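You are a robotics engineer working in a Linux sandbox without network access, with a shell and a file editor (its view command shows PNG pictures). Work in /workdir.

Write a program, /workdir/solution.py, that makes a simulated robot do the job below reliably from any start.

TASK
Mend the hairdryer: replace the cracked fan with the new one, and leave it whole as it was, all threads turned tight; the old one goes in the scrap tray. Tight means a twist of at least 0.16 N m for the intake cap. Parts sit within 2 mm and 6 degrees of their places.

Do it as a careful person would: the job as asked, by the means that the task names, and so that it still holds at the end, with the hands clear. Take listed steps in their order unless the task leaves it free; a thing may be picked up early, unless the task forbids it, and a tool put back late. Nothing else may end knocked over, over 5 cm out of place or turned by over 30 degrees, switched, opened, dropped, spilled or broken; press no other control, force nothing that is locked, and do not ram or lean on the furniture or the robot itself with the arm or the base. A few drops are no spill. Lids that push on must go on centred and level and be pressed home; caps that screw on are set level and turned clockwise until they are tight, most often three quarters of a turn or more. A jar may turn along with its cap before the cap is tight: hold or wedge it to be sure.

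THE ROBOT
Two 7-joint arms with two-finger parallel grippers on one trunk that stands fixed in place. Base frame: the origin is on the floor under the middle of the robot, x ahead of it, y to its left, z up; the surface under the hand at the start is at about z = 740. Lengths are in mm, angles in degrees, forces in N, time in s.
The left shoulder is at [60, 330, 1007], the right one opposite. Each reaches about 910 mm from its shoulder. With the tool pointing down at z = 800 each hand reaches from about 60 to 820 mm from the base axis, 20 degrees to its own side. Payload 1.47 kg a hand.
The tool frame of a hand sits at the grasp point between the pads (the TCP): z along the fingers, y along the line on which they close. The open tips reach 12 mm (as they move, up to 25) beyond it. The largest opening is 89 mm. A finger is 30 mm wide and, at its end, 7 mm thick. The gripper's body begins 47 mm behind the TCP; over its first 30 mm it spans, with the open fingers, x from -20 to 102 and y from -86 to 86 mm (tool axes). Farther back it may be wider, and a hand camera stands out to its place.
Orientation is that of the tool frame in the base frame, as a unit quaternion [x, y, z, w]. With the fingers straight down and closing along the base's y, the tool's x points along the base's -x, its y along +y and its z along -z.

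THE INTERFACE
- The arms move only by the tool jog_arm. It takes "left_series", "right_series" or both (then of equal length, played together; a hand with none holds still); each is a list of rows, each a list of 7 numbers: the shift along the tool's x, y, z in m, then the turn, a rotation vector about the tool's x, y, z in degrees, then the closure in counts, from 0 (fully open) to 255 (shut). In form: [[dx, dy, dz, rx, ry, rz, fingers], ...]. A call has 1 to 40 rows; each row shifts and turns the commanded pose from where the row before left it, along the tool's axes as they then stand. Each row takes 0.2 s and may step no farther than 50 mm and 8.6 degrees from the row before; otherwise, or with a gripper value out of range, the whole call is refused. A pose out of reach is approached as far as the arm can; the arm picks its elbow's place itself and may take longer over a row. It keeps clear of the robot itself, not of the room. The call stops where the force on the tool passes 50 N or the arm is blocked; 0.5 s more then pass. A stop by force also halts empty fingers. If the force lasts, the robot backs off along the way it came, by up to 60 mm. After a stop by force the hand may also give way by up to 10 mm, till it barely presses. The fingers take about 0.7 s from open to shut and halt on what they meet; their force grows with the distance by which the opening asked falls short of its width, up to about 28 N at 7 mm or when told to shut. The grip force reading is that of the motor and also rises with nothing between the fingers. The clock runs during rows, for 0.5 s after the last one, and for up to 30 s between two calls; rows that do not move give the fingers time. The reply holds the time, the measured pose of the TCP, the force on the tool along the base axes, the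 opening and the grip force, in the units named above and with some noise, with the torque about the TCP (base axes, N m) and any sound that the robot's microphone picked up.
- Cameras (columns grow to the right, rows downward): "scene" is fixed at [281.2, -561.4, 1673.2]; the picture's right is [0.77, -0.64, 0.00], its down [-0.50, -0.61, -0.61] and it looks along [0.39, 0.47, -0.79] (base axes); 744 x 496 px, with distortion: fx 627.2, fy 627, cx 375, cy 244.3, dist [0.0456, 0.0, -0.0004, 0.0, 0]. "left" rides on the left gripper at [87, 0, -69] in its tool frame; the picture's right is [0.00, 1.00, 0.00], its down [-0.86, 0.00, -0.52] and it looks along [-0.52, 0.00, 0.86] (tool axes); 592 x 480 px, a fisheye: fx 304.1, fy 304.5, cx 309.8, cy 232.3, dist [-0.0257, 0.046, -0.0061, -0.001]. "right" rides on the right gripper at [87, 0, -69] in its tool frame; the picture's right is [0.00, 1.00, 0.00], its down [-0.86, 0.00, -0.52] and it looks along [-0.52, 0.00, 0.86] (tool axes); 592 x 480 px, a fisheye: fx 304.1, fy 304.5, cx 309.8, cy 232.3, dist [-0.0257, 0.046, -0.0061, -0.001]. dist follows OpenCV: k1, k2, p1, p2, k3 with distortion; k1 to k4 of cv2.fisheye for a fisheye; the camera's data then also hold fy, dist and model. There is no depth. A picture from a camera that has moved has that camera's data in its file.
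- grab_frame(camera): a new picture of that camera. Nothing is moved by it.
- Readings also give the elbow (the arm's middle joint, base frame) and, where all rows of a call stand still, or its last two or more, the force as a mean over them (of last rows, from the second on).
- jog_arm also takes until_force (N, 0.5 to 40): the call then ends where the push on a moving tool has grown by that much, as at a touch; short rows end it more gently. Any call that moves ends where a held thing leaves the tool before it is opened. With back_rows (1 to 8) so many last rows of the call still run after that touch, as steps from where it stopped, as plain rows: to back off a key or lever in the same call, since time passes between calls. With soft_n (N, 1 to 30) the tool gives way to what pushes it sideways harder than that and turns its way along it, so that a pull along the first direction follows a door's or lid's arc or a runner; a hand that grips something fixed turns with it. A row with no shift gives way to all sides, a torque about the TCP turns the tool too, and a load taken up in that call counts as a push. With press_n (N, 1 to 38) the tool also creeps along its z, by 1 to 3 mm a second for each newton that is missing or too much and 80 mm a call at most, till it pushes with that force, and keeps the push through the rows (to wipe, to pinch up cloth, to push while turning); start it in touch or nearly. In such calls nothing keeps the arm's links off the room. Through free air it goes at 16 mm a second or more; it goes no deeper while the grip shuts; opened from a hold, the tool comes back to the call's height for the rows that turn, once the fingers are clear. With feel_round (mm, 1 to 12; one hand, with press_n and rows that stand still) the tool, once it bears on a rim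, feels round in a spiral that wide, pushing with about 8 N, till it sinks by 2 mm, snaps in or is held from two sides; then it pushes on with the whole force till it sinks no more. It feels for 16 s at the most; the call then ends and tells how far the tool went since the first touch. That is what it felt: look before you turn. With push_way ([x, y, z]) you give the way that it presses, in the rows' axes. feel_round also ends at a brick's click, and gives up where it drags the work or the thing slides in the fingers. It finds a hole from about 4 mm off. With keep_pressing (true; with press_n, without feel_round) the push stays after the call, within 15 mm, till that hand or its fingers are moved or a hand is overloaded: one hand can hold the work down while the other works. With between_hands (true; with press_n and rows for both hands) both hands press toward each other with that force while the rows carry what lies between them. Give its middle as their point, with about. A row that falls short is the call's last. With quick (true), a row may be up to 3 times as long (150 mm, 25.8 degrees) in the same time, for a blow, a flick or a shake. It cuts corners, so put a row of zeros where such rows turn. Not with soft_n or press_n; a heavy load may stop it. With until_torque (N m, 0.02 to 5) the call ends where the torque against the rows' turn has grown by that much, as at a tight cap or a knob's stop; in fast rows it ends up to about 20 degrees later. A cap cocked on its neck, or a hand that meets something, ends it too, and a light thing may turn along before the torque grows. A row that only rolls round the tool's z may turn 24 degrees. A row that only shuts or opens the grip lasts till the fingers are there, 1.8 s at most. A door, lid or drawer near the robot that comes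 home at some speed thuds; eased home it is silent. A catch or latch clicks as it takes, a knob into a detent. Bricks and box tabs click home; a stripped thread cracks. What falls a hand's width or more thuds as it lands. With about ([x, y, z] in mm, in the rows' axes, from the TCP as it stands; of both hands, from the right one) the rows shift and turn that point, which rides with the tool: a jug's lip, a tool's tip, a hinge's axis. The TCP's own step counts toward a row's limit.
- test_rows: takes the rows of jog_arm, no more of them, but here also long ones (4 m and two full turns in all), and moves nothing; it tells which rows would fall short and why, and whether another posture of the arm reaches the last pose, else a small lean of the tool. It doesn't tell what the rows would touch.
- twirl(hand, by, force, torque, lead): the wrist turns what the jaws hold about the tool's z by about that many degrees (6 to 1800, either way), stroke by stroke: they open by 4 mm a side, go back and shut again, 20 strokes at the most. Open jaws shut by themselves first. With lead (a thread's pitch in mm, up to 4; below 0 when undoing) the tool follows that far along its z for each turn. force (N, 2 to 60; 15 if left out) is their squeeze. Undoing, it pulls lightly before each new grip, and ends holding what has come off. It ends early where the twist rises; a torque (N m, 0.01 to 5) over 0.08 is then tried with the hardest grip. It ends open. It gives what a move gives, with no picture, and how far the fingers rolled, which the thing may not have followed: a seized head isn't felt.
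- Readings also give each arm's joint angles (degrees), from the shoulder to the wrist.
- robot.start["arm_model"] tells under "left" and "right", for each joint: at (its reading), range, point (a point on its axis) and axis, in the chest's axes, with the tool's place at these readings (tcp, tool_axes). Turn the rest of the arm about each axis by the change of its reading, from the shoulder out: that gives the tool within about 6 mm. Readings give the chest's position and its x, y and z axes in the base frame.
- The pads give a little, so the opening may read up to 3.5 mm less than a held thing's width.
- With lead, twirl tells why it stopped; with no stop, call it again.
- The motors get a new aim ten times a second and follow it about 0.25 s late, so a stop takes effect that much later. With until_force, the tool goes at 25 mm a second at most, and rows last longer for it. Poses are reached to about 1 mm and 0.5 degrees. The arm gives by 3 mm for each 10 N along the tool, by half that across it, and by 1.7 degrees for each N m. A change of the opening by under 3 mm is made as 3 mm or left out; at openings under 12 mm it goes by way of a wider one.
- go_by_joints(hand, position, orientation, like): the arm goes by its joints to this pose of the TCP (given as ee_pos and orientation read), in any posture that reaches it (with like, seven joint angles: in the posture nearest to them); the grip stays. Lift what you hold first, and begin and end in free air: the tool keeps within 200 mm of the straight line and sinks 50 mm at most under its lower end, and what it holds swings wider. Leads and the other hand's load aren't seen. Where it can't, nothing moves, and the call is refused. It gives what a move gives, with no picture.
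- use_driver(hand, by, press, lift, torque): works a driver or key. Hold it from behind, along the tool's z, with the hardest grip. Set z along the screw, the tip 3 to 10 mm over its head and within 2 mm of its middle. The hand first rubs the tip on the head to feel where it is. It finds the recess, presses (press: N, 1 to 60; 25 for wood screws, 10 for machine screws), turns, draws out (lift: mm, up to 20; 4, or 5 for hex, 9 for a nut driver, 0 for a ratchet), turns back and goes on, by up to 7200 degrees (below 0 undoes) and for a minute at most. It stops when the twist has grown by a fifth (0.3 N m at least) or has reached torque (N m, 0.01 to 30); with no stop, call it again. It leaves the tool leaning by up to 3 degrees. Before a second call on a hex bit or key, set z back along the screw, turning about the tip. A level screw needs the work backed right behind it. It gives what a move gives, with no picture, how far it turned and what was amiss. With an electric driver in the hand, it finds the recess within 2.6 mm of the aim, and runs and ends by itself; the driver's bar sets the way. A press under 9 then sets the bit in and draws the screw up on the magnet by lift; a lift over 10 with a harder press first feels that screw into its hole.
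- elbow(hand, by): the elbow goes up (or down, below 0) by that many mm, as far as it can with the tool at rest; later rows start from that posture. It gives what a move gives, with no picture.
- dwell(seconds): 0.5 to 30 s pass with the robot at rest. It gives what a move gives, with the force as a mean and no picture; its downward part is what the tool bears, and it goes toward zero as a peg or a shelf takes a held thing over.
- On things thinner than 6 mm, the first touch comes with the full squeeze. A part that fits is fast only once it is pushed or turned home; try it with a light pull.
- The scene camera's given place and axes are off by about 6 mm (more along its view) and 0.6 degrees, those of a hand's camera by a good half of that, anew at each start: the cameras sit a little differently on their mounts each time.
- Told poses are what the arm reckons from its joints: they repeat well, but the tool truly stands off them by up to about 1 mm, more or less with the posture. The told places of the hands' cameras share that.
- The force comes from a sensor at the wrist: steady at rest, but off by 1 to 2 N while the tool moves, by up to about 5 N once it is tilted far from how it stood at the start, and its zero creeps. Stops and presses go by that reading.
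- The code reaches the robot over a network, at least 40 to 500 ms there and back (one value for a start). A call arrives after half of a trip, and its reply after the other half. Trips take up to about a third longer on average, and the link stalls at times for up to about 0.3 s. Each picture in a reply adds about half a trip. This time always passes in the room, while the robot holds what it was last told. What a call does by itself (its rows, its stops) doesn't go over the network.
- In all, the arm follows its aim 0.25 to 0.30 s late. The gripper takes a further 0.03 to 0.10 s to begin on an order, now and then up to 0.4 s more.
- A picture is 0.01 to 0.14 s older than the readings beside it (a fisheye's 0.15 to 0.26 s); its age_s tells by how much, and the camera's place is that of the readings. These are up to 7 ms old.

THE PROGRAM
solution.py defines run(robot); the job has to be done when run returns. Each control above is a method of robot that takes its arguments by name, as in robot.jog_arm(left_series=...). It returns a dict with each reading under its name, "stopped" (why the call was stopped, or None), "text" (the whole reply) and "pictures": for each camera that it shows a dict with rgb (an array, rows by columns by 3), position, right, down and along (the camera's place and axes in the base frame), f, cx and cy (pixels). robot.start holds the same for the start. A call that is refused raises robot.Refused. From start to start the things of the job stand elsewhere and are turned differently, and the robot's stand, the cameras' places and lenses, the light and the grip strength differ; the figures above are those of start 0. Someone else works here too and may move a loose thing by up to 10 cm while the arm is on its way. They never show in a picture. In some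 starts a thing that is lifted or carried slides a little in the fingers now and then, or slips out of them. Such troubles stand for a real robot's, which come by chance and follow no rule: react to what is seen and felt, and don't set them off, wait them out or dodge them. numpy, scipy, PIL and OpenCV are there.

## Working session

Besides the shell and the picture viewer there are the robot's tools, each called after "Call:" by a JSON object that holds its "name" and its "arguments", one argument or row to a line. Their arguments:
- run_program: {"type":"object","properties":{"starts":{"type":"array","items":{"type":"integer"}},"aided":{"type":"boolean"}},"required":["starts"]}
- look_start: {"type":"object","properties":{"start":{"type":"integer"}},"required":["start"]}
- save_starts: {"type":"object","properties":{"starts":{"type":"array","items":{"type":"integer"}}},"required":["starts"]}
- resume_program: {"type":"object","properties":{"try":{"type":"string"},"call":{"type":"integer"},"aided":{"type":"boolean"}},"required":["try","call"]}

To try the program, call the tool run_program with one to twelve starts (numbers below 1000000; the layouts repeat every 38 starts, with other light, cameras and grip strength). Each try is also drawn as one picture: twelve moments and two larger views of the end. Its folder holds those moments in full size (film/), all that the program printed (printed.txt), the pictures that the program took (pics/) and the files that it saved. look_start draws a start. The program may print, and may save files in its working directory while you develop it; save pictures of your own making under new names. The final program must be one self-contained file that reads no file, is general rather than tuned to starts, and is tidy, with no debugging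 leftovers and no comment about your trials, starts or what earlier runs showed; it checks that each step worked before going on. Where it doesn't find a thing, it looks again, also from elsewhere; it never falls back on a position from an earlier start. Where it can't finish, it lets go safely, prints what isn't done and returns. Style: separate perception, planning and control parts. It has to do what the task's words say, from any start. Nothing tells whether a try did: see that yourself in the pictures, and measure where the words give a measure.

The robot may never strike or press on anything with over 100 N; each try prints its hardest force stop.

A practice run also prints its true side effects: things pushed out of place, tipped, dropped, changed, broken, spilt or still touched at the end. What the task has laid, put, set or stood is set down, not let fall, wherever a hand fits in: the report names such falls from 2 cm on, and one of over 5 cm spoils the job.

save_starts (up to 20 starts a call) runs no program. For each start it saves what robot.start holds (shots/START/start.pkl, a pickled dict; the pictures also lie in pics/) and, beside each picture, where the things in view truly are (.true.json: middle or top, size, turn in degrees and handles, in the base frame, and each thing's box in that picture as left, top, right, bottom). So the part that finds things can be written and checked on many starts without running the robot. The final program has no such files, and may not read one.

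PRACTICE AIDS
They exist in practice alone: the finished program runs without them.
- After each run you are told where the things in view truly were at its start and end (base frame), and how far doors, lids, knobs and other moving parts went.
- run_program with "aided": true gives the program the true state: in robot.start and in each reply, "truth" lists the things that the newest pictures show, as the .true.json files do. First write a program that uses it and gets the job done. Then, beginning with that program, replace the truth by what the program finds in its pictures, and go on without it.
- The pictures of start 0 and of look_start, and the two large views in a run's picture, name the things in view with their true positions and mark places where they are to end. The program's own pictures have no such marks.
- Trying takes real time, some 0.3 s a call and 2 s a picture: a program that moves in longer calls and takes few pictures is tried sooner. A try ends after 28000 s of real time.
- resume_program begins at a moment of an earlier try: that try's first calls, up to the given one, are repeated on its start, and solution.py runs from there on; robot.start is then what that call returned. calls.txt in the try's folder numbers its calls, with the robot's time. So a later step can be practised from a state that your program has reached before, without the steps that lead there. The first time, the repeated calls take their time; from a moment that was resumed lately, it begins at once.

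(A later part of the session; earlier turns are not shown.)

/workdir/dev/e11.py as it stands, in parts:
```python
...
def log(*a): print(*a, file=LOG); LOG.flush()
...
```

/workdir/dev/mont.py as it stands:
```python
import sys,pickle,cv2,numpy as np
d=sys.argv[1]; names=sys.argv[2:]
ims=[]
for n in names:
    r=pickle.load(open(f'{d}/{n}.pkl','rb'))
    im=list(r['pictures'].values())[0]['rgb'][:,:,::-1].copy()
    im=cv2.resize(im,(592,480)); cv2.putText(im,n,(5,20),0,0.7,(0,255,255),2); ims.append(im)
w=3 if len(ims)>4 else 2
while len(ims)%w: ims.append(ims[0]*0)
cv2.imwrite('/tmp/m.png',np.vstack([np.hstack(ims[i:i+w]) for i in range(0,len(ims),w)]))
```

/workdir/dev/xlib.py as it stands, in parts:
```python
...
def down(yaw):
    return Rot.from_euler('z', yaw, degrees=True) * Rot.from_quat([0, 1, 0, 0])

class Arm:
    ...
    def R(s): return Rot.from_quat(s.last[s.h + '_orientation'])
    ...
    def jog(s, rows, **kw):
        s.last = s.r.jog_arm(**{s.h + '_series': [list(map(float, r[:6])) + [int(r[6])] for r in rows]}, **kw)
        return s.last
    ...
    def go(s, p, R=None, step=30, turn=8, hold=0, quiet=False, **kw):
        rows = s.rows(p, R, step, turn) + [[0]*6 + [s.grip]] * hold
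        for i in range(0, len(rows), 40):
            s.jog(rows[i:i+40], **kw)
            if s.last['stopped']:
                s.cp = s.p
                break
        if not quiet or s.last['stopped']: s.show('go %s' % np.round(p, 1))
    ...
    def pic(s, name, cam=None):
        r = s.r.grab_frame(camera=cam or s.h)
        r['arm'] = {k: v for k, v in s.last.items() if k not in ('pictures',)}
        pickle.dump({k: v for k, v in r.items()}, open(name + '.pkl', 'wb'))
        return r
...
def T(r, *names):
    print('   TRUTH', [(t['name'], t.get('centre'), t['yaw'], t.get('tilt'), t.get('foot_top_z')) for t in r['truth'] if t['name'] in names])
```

```bash
cd /workdir; sed -n 1,34p runs/014_start0/calls.txt | tr '\n' ';'; python3 - <<'E'
import pickle
for i in range(1,11):
    d=pickle.load(open('runs/014_start0/v%03d.pkl'%i,'rb')); print(d['hand'],d['p'],d['joints'])
E
cd dev; cat > e12.py <<'E'
def run(robot):
    l = robot.start
    print(l['left_joint angles'], l['left_elbow'], l['left_ee_pos'], l['stopped'])
    a = Arm(robot, 'right')
    a.go([420, -150, 1150], Rot.from_euler('z', -20, degrees=True) * down(0))
    a.go([420, -100, 1150], Rot.from_euler('z', -50, degrees=True) * down(0))
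    a.go([420, -50, 1150], Rot.from_euler('x', 45, degrees=True) * Rot.from_euler('z', -50, degrees=True) * down(0)); a.pic('g0')
    a.pic('g1', 'left'); a.pic('g2', 'scene')
E
cat xlib.py e12.py > ../solution.py
```

```text
1 0.8 s jog_arm;2 3.1 s jog_arm;3 4.0 s jog_arm;4 6.3 s jog_arm;5 7.9 s jog_arm;6 9.0 s jog_arm;7 9.2 s grab_frame;8 10.9 s jog_arm;9 12.0 s jog_arm;10 12.2 s grab_frame;11 14.9 s jog_arm;12 16.1 s jog_arm;13 16.2 s grab_frame;14 19.4 s jog_arm;15 20.5 s jog_arm;16 20.6 s grab_frame;17 23.4 s jog_arm;18 24.4 s jog_arm;19 24.6 s grab_frame;20 27.4 s jog_arm;21 30.0 s jog_arm;22 32.2 s jog_arm;23 33.8 s jog_arm;24 34.9 s jog_arm;25 35.1 s grab_frame;26 37.0 s jog_arm;27 38.0 s jog_arm;28 38.2 s grab_frame;29 41.2 s jog_arm;30 42.3 s jog_arm;31 42.5 s grab_frame;32 45.6 s jog_arm;33 46.7 s jog_arm;34 46.8 s grab_frame;left [420.  249.8 999.7] [45.0, -23.9, -28.2, 131.9, -11.5, 69.7, -134.3]
left [570.3 249.9 999.8] [42.3, 9.5, -36.1, 102.1, 6.1, 70.3, -149.6]
left [ 560.1  110.  1000.4] [57.0, 17.0, -38.7, 94.0, 10.9, 72.9, -62.6]
left [ 490.2  189.4 1050.5] [66.0, -7.8, -44.8, 109.2, -5.7, 76.2, 39.7]
left [ 470.1  110.2 1000.7] [62.1, -2.2, -33.5, 113.4, -1.2, 68.7, 125.9]
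right [ 419.2 -249.8  999.9] [57.9, -27.6, -38.6, 131.7, -17.7, 71.3, -129.4]
right [ 569.4 -248.9  999.4] [56.5, 11.9, -52.0, 102.1, 9.9, 70.6, -152.5]
right [ 558.9 -108.3  999.8] [72.3, 22.9, -58.6, 93.7, 20.1, 74.8, -68.7]
right [ 489.3 -188.7 1050.5] [114.6, 23.4, -109.3, 108.4, 22.7, 80.5, 16.4]
right [ 469.4 -109.7 1000. ] [108.1, 47.2, -104.2, 110.4, 45.4, 86.1, 90.2]
```

Call:
{"name": "resume_program", "arguments": {
  "try": "014_start0",
  "call": 22
}}

```text
start 0: the program ran to its end; ended at 39 s after 6 calls; force stops 0; side effects: none; picture: runs/015_start0/film.png
truly, at the start (base frame, mm): new fan middle [567.0, 68.0, 751.0], turned 18.0 degrees; intake cap middle [655.0, -50.0, 901.0], turned -90.0 degrees; scrap top [675.0, -360.0, 744.0], turned -90.0 degrees; sediment cartridge middle [405.0, -50.0, 782.0], turned -101.0 degrees
truly, at the end (base frame, mm): new fan middle [567.0, 68.0, 751.0], turned 18.0 degrees; intake cap middle [655.0, -50.0, 901.0], turned -90.0 degrees; scrap top [675.0, -360.0, 744.0], turned -90.0 degrees; sediment cartridge middle [405.0, -50.0, 782.0], turned -101.0 degrees
[80.4, -51.8, -45.6, 129.5, -34.2, 92.0, -25.6] [61.9, 541.1, 1216.9] [378.0, 267.6, 1044.4] stopped in row 4 (left hand): the arm was blocked; the commanded pose is now the measured one
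go [ 420 -150 1150] p [419.5, -149.7, 1150.3] e [  0.   -0.2 -19.9] F [-0.3, -0.5, -0.2] Mz 0.01 o 88.8 gf 0.1  stops so far=1
go [ 420 -100 1150] p [420.0, -100.1, 1150.8] e [ -0.1  -0.  -49.9] F [0.1, -0.9, -0.2] Mz -0.01 o 88.8 gf 0.1  stops so far=1
go [ 420  -50 1150] p [419.1, -49.8, 1150.7] e [ 32.8  32.6 -39.7] F [0.1, 0.2, -0.3] Mz 0.02 o 88.8 gf 0.1  stops so far=1
```

```bash
cd /workdir; python3 dev/mont.py runs/015_start0 g0 g1
```

```text
(no output)
```

View /tmp/m.png

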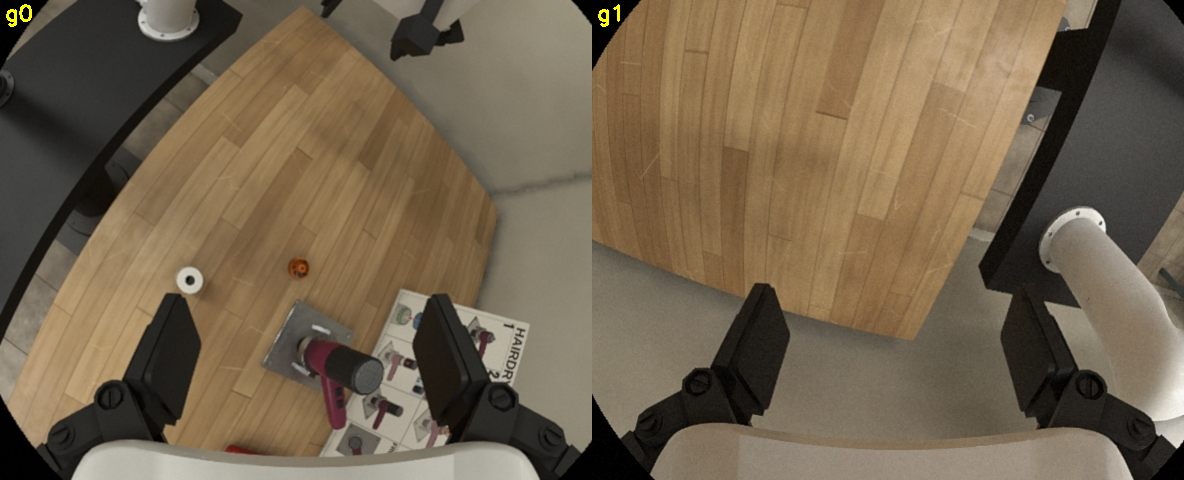

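```bash
cd /workdir/dev; cat > e13.py <<'E'
SH = {'left': np.array([60., 330, 1007]), 'right': np.array([60., -330, 1007])}
def run(robot):
    for h, s in (('left', 1), ('right', -1)):
        a = Arm(robot, h); a.show = lambda tag: None
        def rec(tag):
            e = np.array(a.last[h + '_elbow']) - SH[h]; d = a.p - SH[h]; n = np.array([-d[1], d[0]]) / np.hypot(*d[:2])
            print(h[0], tag, 'side', round(e[:2] @ n * s), 'up', round(e[2]), 'j', np.round(a.last[h + '_joint angles']).astype(int), 'err', (a.p - a.cp).round(1), a.last['t'], a.last['stopped'] or '')
        def up(by=150): a.last = robot.elbow(hand=h, by=by); rec('elbow')
        rec('start'); up()
        a.go([420, s * 250, 1000], down(s * 25)); rec('go'); up()
        a.go([570, s * 150, 1000], down(s * 20)); rec('go')
        for k in range(2):
            a.jog([[0, 0, 0, 0, 0, -s * 20, 0]] * 4); a.cR = a.cR * Rot.from_euler('z', -s * 80, degrees=True); rec('roll80')
        up()
        a.go([480, s * 200, 1040], down(s * 100)); rec('go+roll')
        a.go([350, s * 330, 1050], down(s * 40)); rec('home'); up()
E
cat xlib.py e13.py > ../solution.py
```

```text
(no output)
```

Call:
{"name": "run_program", "arguments": {
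  "starts": [0]
}}

```text
start 0: the program ran to its end; ended at 34 s after 20 calls; force stops 0; side effects: none; picture: runs/016_start0/film.png
truly, at the start (base frame, mm): new fan middle [567.0, 68.0, 751.0], turned 18.0 degrees; intake cap middle [655.0, -50.0, 901.0], turned -90.0 degrees; scrap top [675.0, -360.0, 744.0], turned -90.0 degrees; sediment cartridge middle [405.0, -50.0, 782.0], turned -101.0 degrees
truly, at the end (base frame, mm): new fan middle [567.0, 68.0, 751.0], turned 18.0 degrees; intake cap middle [655.0, -50.0, 901.0], turned -90.0 degrees; scrap top [675.0, -360.0, 744.0], turned -90.0 degrees; sediment cartridge middle [405.0, -50.0, 782.0], turned -101.0 degrees; scrap tray middle [675.0, -360.0, 754.0], turned -90.0 degrees
l start side 33 up 292 j [  54  -20  -16  105   -6   94 -142] err [0. 0. 0.] 0.0 
l elbow side 33 up 292 j [  54  -20  -16  105   -6   94 -142] err [0.  0.1 0. ] 0.9 
l go side 55 up 288 j [  42  -23  -26  132  -10   70 -134] err [ 0.7 -0.3 -0.3] 3.0 
l elbow side 55 up 288 j [  42  -23  -26  132  -10   70 -134] err [ 0.6 -0.6  0. ] 4.0 
l go side -25 up 272 j [  43   14  -27   95    7   72 -145] err [0.8 0.  0.1] 6.0 
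l roll80 side -36 up 271 j [ 51  16 -37  95  10  73 -67] err [0.1 0.8 0.3] 7.5 
l roll80 side -51 up 268 j [ 60  18 -47  95  14  73  10] err [ 0.6 -0.4 -0.6] 9.0 
l elbow side -22 up 273 j [ 41  14 -25  96   6  72  15] err [ 0.5 -0.1 -0.1] 10.3 
l go+roll side 14 up 297 j [ 40  -8 -21 114  -3  74 -60] err [ 0.6  0.  -0.7] 13.0 
l home side 128 up 243 j [  40  -44  -28  135  -19   85 -119] err [ 0.5  0.1 -0.5] 15.4 
l elbow side 69 up 259 j [  22  -39  -16  136  -10   82 -129] err [ 0.5 -0.3 -0.6] 16.6 
r start side 70 up 285 j [  66  -26  -25   98  -11  106 -140] err [0. 0. 0.] 0.0 
r elbow side 34 up 290 j [  47  -23  -13   98   -5  105 -146] err [ 0.   0.1 -0.2] 17.9 
r go side 46 up 290 j [  38  -22  -22  132   -9   69 -135] err [0.3 0.  0.4] 20.2 
r elbow side 46 up 289 j [  38  -22  -22  132   -9   69 -135] err [ 0.1 -0.1  0.3] 21.1 
r go side -20 up 273 j [  39   14  -22   95    5   72 -144] err [ 0.9 -0.4  0.1] 23.3 
r roll80 side -25 up 273 j [ 43  14 -27  96   7  72 -65] err [ 0.4  0.  -0.2] 24.7 
r roll80 side -37 up 271 j [ 52  15 -37  96  10  72  13] err [ 0.1  0.3 -0.5] 26.2 
r elbow side -36 up 271 j [ 52  15 -37  96  10  72  13] err [ 0.2  0.  -0.2] 27.2 
r go+roll side 23 up 296 j [ 51  -9 -32 113  -5  75 -59] err [0.6 0.  0. ] 29.8 
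r home side 177 up 221 j [  54  -50  -35  135  -26   89 -111] err [ 0.3  0.2 -0.6] 32.1 
r elbow side 71 up 258 j [  23  -40  -16  136  -10   82 -128] err [ 0.4  0.1 -0.5] 33.5
```

```bash
cd /workdir/dev; cat > data.py <<'E'
import pickle, glob, numpy as np
def load(run):
    return [pickle.load(open(f, 'rb')) for f in sorted(glob.glob(f'/workdir/runs/{run}/v[0-9]*.pkl'))]
RUNS = ['014_start%d' % s for s in (0, 4, 10, 17, 25, 7, 33)]
def tr(d, name):
    return next((t for t in d['truth'] if t['name'] == name), None)
E
python3 - <<'E'
from data import *
import cv2
from scipy.spatial.transform import Rotation as Rot
D=load('014_start25')
print([(i,d['hand'][0],(d['name'] or '')[:5],d['tag']) for i,d in enumerate(D)][10:])
for d in D[5:30:3]:
    p=d['pic']; R=Rot.from_quat(d['q']).as_matrix(); C=np.array([p['right'],p['down'],p['along']]).T
    print((R.T@(np.array(p['position'])-d['p'])).round(1), Rot.from_matrix(R.T@C).as_euler('xyz',degrees=True).round(2),end=' | ')
def crop(d,c,w=80):
    im=d['pic']['rgb'][c[1]-w:c[1]+w,c[0]-w:c[0]+w,::-1]
    return cv2.resize(im,(400,400),interpolation=cv2.INTER_CUBIC)
rows=[]
for r in ['014_start25','014_start17','014_start10']:
    D=load(r)
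    f=lambda n,t,k=0:[d for d in D if d['name']==n and d['tag']==t][k]
    rows.append(np.hstack([crop(f('new fan','above'),(308,300),70),crop(f('new fan','look',1),(308,265),55),crop(f(None,'bare'),(308,255),70),crop(f('cracked fan','put'),(308,240),50)]))
cv2.imwrite('/tmp/m.png',np.vstack(rows))
E
```

```text
[(10, 'l', 'intak', 'look'), (11, 'l', 'intak', 'look'), (12, 'l', 'intak', 'gripped'), (13, 'l', 'intak', 'off'), (14, 'l', 'intak', 'up'), (15, 'l', 'intak', 'lifted'), (16, 'l', 'intak', 'carried'), (17, 'l', 'intak', 'lowered'), (18, 'l', 'intak', 'put'), (19, 'l', 'fan g', 'look'), (20, 'l', 'fan g', 'look'), (21, 'l', 'fan g', 'look'), (22, 'l', 'fan g', 'gripped'), (23, 'l', 'fan g', 'lifted'), (24, 'l', 'fan g', 'carried'), (25, 'l', 'fan g', 'lowered'), (26, 'l', 'fan g', 'put'), (27, 'l', 'crack', 'look'), (28, 'l', 'crack', 'look'), (29, 'l', 'crack', 'look'), (30, 'l', 'crack', 'gripped'), (31, 'l', '', 'motor'), (32, 'l', 'crack', 'lifted'), (33, 'l', 'crack', 'carried'), (34, 'l', 'crack', 'lowered'), (35, 'l', 'crack', 'put'), (36, 'r', 'crack', 'look'), (37, 'r', 'crack', 'look'), (38, 'r', 'crack', 'look'), (39, 'r', 'crack', 'gripped'), (40, 'r', 'crack', 'lifted'), (41, 'r', 'crack', 'carried'), (42, 'r', 'crack', 'lowered'), (43, 'r', 'crack', 'put'), (44, 'l', '', 'bare'), (45, 'l', 'new f', 'look'), (46, 'l', 'new f', 'look'), (47, 'l', 'new f', 'look'), (48, 'l', 'new f', 'gripped'), (49, 'l', 'new f', 'lifted'), (50, 'l', 'new f', 'carried'), (51, 'l', 'new f', 'above'), (52, 'l', 'new f', 'fitted'), (53, 'l', 'new f', 'put'), (54, 'l', 'fan g', 'look'), (55, 'l', 'fan g', 'look'), (56, 'l', 'fan g', 'look'), (57, 'l', 'fan g', 'gripped'), (58, 'l', 'fan g', 'lifted'), (59, 'l', 'fan g', 'carried'), (60, 'l', 'fan g', 'above'), (61, 'l',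 'fan g', 'fitted'), (62, 'l', 'fan g', 'put'), (63, 'l', 'intak', 'look'), (64, 'l', 'intak', 'look'), (65, 'l', 'intak', 'look'), (66, 'l', 'intak', 'gripped'), (67, 'l', 'intak', 'lifted'), (68, 'l', 'intak', 'carried'), (69, 'l', 'intak', 'above'), (70, 'l', 'intak', 'fitted'), (71, 'l', 'intak', 'put')]
[ 86.3  -0.5 -69.5] [-3.119e+01 -5.000e-02  9.002e+01] | [ 86.9   0.7 -69.6] [-3.105e+01  3.000e-02  9.003e+01] | [ 86.3  -0.1 -69.5] [-3.118e+01 -8.000e-02  8.998e+01] | [ 86.7   0.7 -69.8] [-3.103e+01 -2.000e-02  9.001e+01] | [ 86.   -0.1 -69.5] [-3.116e+01 -7.000e-02  8.999e+01] | [ 86.2  -0.2 -69.7] [-3.116e+01  5.000e-02  9.004e+01] | [ 86.5  -0.6 -69.7] [-3.116e+01  5.000e-02  8.992e+01] | [ 86.7  -0.5 -69.7] [-3.122e+01  2.000e-02  8.994e+01] | [ 86.1  -0.6 -69.6] [-31.14  -0.    89.99] | 
```

View /tmp/m.png

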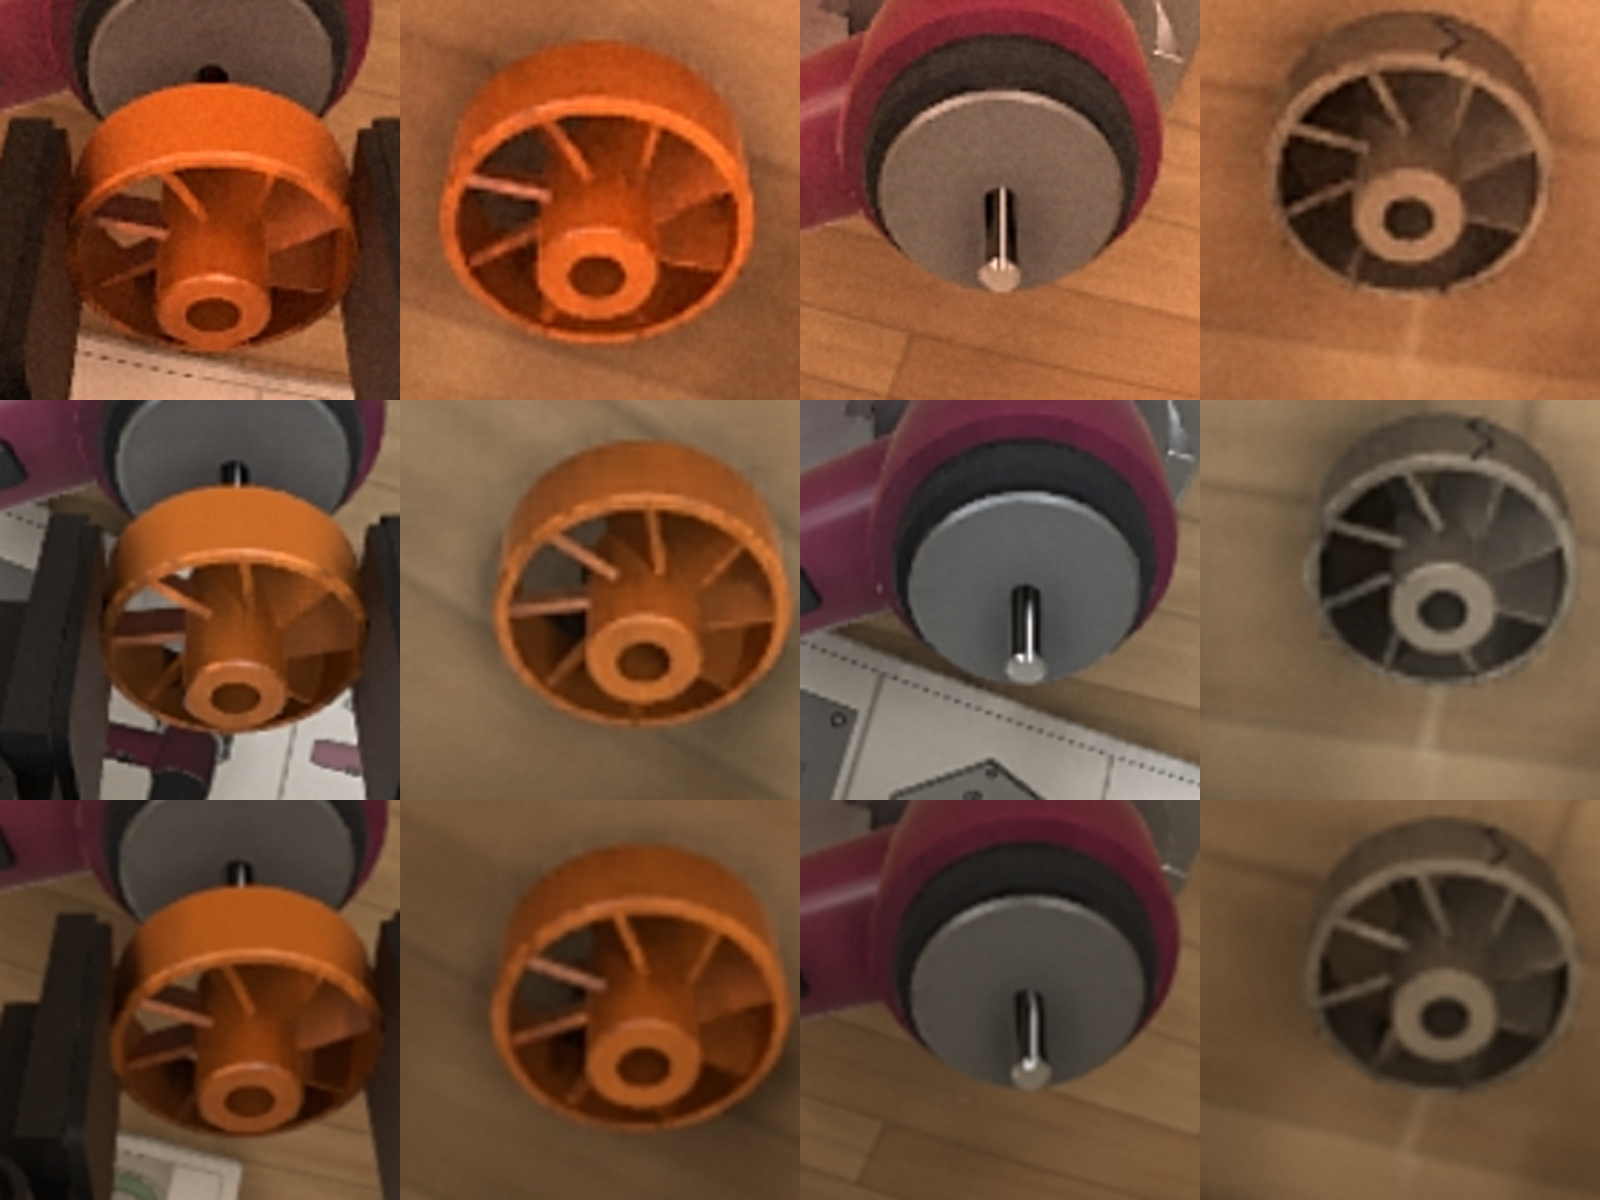

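```bash
cd /workdir/dev; python3 - <<'E'
from data import *
from scipy.spatial.transform import Rotation as Rot
np.set_printoptions(suppress=True, precision=2, linewidth=200)
for run in RUNS[3:6]:
  D=load(run)
  for h in ('left','right'):
    A=[];b=[]
    ds=[d for d in D if d['hand']==h]
    for d in ds:
        p=d['pic']; R=Rot.from_quat(d['q']).as_matrix()
        A.append(np.hstack([R,np.eye(3)[:,:2]])); b.append(np.array(p['position'])-d['p'])
    A=np.vstack(A); b=np.hstack(b); x=np.linalg.lstsq(A,b,rcond=None)[0]; r=(b-A@x).reshape(-1,3)
    print(run,h,x,r.std(0))
    if run==RUNS[4] and h=='left':
        for d,e in list(zip(ds,r))[:16]: print(d['tag'],d['p'],e)
E
```

```text
014_start17 left [ 86.7    0.   -69.64  -0.81   0.1 ] [0.15 0.14 0.15]
014_start17 right [ 86.63   0.15 -70.05  -0.01   0.22] [0.14 0.09 0.17]
014_start25 left [ 86.64   0.06 -69.6    0.45  -0.36] [0.16 0.2  0.16]
survey [419.  250.  999.7] [ 0.07 -0.02 -0.06]
survey [570.2 250.1 999.9] [-0.16  0.   -0.13]
survey [559.6 110.  999.3] [ 0.09 -0.04 -0.23]
survey [ 490.   189.9 1050.5] [ 0.02 -0.18 -0.  ]
survey [ 470.1  110.2 1000.2] [-0.03  0.24  0.02]
look [ 604.6   50.1 1000.9] [-0.02 -0.01 -0.34]
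look [604.6  50.2 970.3] [-0.02  0.29 -0.14]
gripped [605.3  50.4 919.8] [-0.03  0.2   0.29]
off [605.   50.6 932.1] [0.03 0.1  0.13]
up [ 605.    49.9 1000.3] [-0.17 -0.2   0.23]
lifted [ 605.1   49.9 1000.5] [0.01 0.26 0.22]
carried [ 475.1  -70.2 1000.2] [ 0.19  0.16 -0.19]
lowered [475.2 -70.3 810.3] [ 0.19  0.16 -0.09]
put [475.1 -70.  856.5] [-0.15 -0.14 -0.07]
look [605.   50.3 979.6] [-0.18  0.15 -0.12]
look [605.2  50.3 962.1] [0.02 0.25 0.08]
014_start25 right [ 86.62   0.03 -69.91  -0.18  -0.19] [0.13 0.08 0.13]
014_start7 left [ 86.71  -0.01 -69.59   0.62   0.29] [0.17 0.19 0.15]
014_start7 right [ 86.67   0.07 -69.86   0.07  -0.21] [0.11 0.16 0.15]
```

```bash
cd /workdir/dev; cat > p0_head.py <<'E'
"""Mend a hairdryer that stands nose down in a service stand: swap its cracked fan.

From the top, the dryer carries a screwed intake cap, a fan guard (with the lint
screen and the air filter on its pin) and the fan, which sits on the motor shaft.
Lengths are in mm, angles in degrees, forces in N; all in the robot's base frame.
"""
from dataclasses import dataclass, field

import cv2
import numpy as np
from scipy import ndimage
from scipy.optimize import least_squares
from scipy.spatial.transform import Rotation

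TABLE = 740.0
UP = np.array([0.0, 0.0, 1.0])

E
cat > p1_cam.py <<'E'
# ---------------------------------------------------------------------------
# Perception: cameras and colours
# ---------------------------------------------------------------------------

class View:
    """A hand camera's picture, with the camera placed by the tool's reading and a mount."""

    def __init__(self, picture, tool, opening, mount=None):
        self.lens = picture
        self.tool, self.opening = tool, opening
        self.told_axes = np.array([picture["right"], picture["down"], picture["along"]], float).T
        self.set_mount(np.zeros(6) if mount is None else mount)
        self.rgb = balance(picture["rgb"])
        self.colours = Colours(self.rgb)

    def set_mount(self, mount):
        """`mount` corrects the nominal camera: a shift and a rotation vector, in its own axes."""
        self.origin = self.tool.apply(CAMERA_AT) + self.told_axes @ mount[:3]
        self.axes = self.told_axes @ Rotation.from_rotvec(mount[3:], degrees=True).as_matrix()

    def _bend(self, angle):
        k = self.lens["dist"]
        a2 = angle * angle
        return angle * (1 + a2 * (k[0] + a2 * (k[1] + a2 * (k[2] + a2 * k[3]))))

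    def project(self, points):
        c = (points - self.origin) @ self.axes
        side = np.maximum(np.hypot(c[..., 0], c[..., 1]), 1e-9)
        scale = self._bend(np.minimum(np.arctan2(side, c[..., 2]), 1.6)) / side
        return np.stack([self.lens["cx"] + self.lens["f"] * c[..., 0] * scale,
                         self.lens["cy"] + self.lens["fy"] * c[..., 1] * scale], -1)

    def on_plane(self, pixels, z):
        """Where the rays through these pixels meet the level plane at height z."""
        pixels = np.asarray(pixels, float)
        x = (pixels[..., 0] - self.lens["cx"]) / self.lens["f"]
        y = (pixels[..., 1] - self.lens["cy"]) / self.lens["fy"]
        bent = np.maximum(np.hypot(x, y), 1e-9)
        angles = np.linspace(0, 1.6, 800)
        angle = np.interp(bent, self._bend(angles), angles)
        rays = np.stack([x * np.sin(angle) / bent, y * np.sin(angle) / bent, np.cos(angle)], -1) @ self.axes.T
        return self.origin + rays * ((z - self.origin[2]) / np.minimum(rays[..., 2:], -1e-3))

    def sample(self, image, points):
        return sample(image, self.project(points))


def sample(image, pixels):
    """Interpolated values of an image at an array of pixels; zero outside of it."""
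    flat = pixels.reshape(-1, 2).astype(np.float32)
    count = len(flat)
    flat = np.pad(flat, ((0, -count % 1024), (0, 0))).reshape(-1, 1024, 2)
    values = cv2.remap(image.astype(np.float32, copy=False), flat, None, cv2.INTER_LINEAR)
    return values.reshape((-1,) + image.shape[2:])[:count].reshape(pixels.shape[:-1] + image.shape[2:])


def balance(rgb):
    """Scale the channels so that the wooden table, which fills most of a picture, reads 1."""
    rgb = rgb.astype(np.float32) + 6
    top = rgb[:rgb.shape[0] * 3 // 5:3, ::3].reshape(-1, 3)
    warm = top[(top[:, 0] > 1.05 * top[:, 1]) & (top[:, 1] > 1.12 * top[:, 2]) & (top[:, 1] > 45)]
    return rgb / np.median(warm if len(warm) > 500 else top, axis=0)


class Colours:
    """Masks of the colours that matter, from log ratios against the table's wood."""

    def __init__(self, rgb):
        r, g, b = np.log(cv2.GaussianBlur(rgb, (0, 0), 1.0)).transpose(2, 0, 1)
        red, yellow = r - g, g - b
        self.red, self.yellow, self.g = red, yellow, g
        self.wood = (np.abs(red) < 0.1) & (np.abs(yellow) < 0.15) & (g > -0.6) & (g < 0.35)


def calibrate(views):
    """Find a hand camera's mount: the one under which the table's grain agrees in all views."""
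    middle = np.mean([v.tool.place[:2] for v in views], axis=0)
    span = np.arange(-260.0, 261.0)
    grid = np.stack([*np.meshgrid(middle[0] + span, middle[1] + span), np.full((521, 521), TABLE)], -1)
    spread = np.array([4, 4, 4, 0.5, 0.5, 0.5, 0.2, 0.2])
    state = np.zeros(8)

    def grain(view):
        wood = view.sample(view.colours.wood, grid) > 0.5
        grey = np.log(np.maximum(view.sample(view.rgb[..., 1], grid), 0.05))
        blur = lambda s: cv2.GaussianBlur(grey * wood, (0, 0), s) / (cv2.GaussianBlur(wood * 1.0, (0, 0), s) + 1e-6)
        image = np.clip(128 + 1500 * (blur(1.2) - blur(7)) * wood, 0, 255).astype(np.uint8)
        return image, ndimage.binary_erosion(ndimage.binary_closing(wood, iterations=3), iterations=16)

    def gaps(state, pairs):
        for view in views:
            view.set_mount(state[:6])
        slope = np.radians(state[6:])

        def on_table(view, pixels):
            level = view.on_plane(pixels, TABLE)
            return view.on_plane(pixels, TABLE + ((level[:, :2] - middle) @ slope)[:, None])[:, :2]
        return np.vstack([on_table(a, pa) - on_table(b, pb) for a, pa, b, pb in pairs])

    for scale in (2.0, 0.6, 0.3):
        maps = [grain(view) for view in views]
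        pairs = []
        for i, j in zip(*np.triu_indices(len(views), 1)):
            both = (maps[i][1] & maps[j][1]).astype(np.uint8)
            here = cv2.goodFeaturesToTrack(maps[i][0], 80, 0.03, 14, mask=both, blockSize=15)
            if here is None:
                continue
            flow = dict(winSize=(31, 31), maxLevel=2 if scale > 1 else 0)
            there = cv2.calcOpticalFlowPyrLK(maps[i][0], maps[j][0], here, None, **flow)[0]
            back = cv2.calcOpticalFlowPyrLK(maps[j][0], maps[i][0], there, None, **flow)[0]
            good = np.linalg.norm(back - here, axis=2)[:, 0] < 0.7
            ends = [np.c_[p[good, 0] + middle + span[0], np.full(good.sum(), TABLE)] for p in (here, there)]
            pairs.append((views[i], views[i].project(ends[0]), views[j], views[j].project(ends[1])))
        if sum(len(pair[1]) for pair in pairs) < 30:
            return None
        state = least_squares(lambda s: np.r_[gaps(s, pairs).ravel() / scale, s / spread], state, loss="cauchy").x
        agreeing = np.count_nonzero(np.linalg.norm(gaps(state, pairs), axis=1) < 1.0)
    DEBUG.append((state, agreeing, sum(len(pair[1]) for pair in pairs), np.median(np.linalg.norm(gaps(state, pairs), axis=1))))
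    return state[:6] if agreeing >= 30 else None

E
cat > p0b_geo.py <<'E'
CAMERA_AT = np.array([86.7, 0.0, -69.7])
DEBUG = []

@dataclass
class Pose:
    """A place and an orientation."""
    place: np.ndarray
    turn: Rotation = field(default_factory=Rotation.identity)

    def apply(self, points):
        return self.place + points @ self.turn.as_matrix().T

    def inverse(self):
        return Pose(-self.turn.inv().apply(self.place), self.turn.inv())

    def __mul__(self, other):
        return Pose(self.apply(other.place), self.turn * other.turn)

E
cat > t1.py <<'E'
from data import *
import time
exec(''.join(open(f).read() for f in ('p0_head.py','p0b_geo.py','p1_cam.py')))
np.set_printoptions(suppress=True, precision=2, linewidth=200)
def view(d, m=None): return View(d['pic'], Pose(d['p'], Rotation.from_quat(d['q'])), d['opening'], m)
M={}
for run in RUNS:
    D=load(run)
    for h in ('left','right'):
        ds=[d for d in D if d['hand']==h and d['tag']=='survey']
        t=time.time(); M[run,h]=calibrate([view(d) for d in ds]); t=time.time()-t
        a=DEBUG[-1]; calibrate([view(d) for d in ds[:4]]); b=DEBUG[-1]
        print(run[4:],h,a[0],a[1:3],round(a[3],2),'%.1fs'%t,'| 4 views diff',(b[0]-a[0])[:6])
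pickle.dump(M,open('mounts.pkl','wb'))
E
python3 t1.py
```

```text
start0 left [ 3.16  1.25  2.04  0.06  0.19  0.05 -0.03  0.06] (np.int64(444), 641) 0.55 2.7s | 4 views diff [-0.16  0.   -0.06  0.    0.03 -0.02]
start0 right [ 1.74 -1.92  3.52  0.08  0.15  0.    0.05 -0.02] (np.int64(499), 576) 0.42 2.4s | 4 views diff [ 0.02  0.44  0.34  0.07  0.01 -0.02]
start4 left [ 0.24 -2.52  0.85  0.01  0.03 -0.09  0.17  0.33] (np.int64(413), 590) 0.73 2.3s | 4 views diff [ 0.2   0.71  0.3   0.08 -0.04  0.14]
start4 right [-0.79  1.77  1.89  0.25  0.15 -0.12 -0.03  0.09] (np.int64(432), 599) 0.51 2.2s | 4 views diff [ 0.22 -0.13 -0.09 -0.02 -0.03  0.02]
start10 left [-5.92 -0.83  1.17 -0.09  0.24  0.43  0.31  0.11] (np.int64(502), 587) 0.53 2.3s | 4 views diff [ 0.78 -0.21  0.13 -0.03 -0.12  0.03]
start10 right [ 1.51  0.71 -0.9   0.22  0.21  0.22  0.21  0.08] (np.int64(502), 617) 0.46 2.5s | 4 views diff [ 0.13  0.07 -0.16  0.01 -0.01  0.01]
start17 left [-3.29 -1.74 -1.56 -0.17 -0.31 -0.35 -0.04  0.  ] (np.int64(473), 546) 0.43 2.2s | 4 views diff [ 0.45  0.2  -0.09  0.02 -0.06  0.05]
start17 right [-0.53 -1.26  4.3  -0.11 -0.03 -0.08 -0.07  0.01] (np.int64(381), 438) 0.45 2.1s | 4 views diff [ 0.46 -0.23 -0.22 -0.03 -0.08  0.07]
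start25 left [-1.02 -0.71  8.06  0.12  0.27 -0.12  0.14 -0.04] (np.int64(367), 562) 0.69 2.3s | 4 views diff [ 0.14 -0.33  0.08 -0.04 -0.01 -0.06]
start25 right [ 2.93 -2.41 -1.66 -0.01 -0.26  0.01  0.04 -0.12] (np.int64(414), 507) 0.53 2.5s | 4 views diff [ 0.3   0.29 -0.06  0.05 -0.05  0.05]
start7 left [-0.16  1.55 -1.26 -0.03 -0.01 -0.08 -0.18 -0.09] (np.int64(459), 633) 0.59 2.4s | 4 views diff [ 0.14  0.16 -0.11  0.01 -0.03  0.08]
start7 right [ 2.34  1.09 -4.4  -0.06  0.04  0.15 -0.31 -0.03] (np.int64(449), 608) 0.59 2.3s | 4 views diff [-0.32  0.43 -0.22  0.05  0.05 -0.06]
start33 left [ 2.42 -1.6  11.5   0.18  0.05  0.14  0.01 -0.01] (np.int64(525), 682) 0.58 2.4s | 4 views diff [-0.66 -0.05  0.28  0.01  0.09 -0.04]
start33 right [-0.82  0.57 -3.16  0.05  0.29  0.31  0.08 -0.01] (np.int64(483), 671) 0.63 2.3s | 4 views diff [-0.02  0.12  0.18  0.02  0.   -0.01]
```

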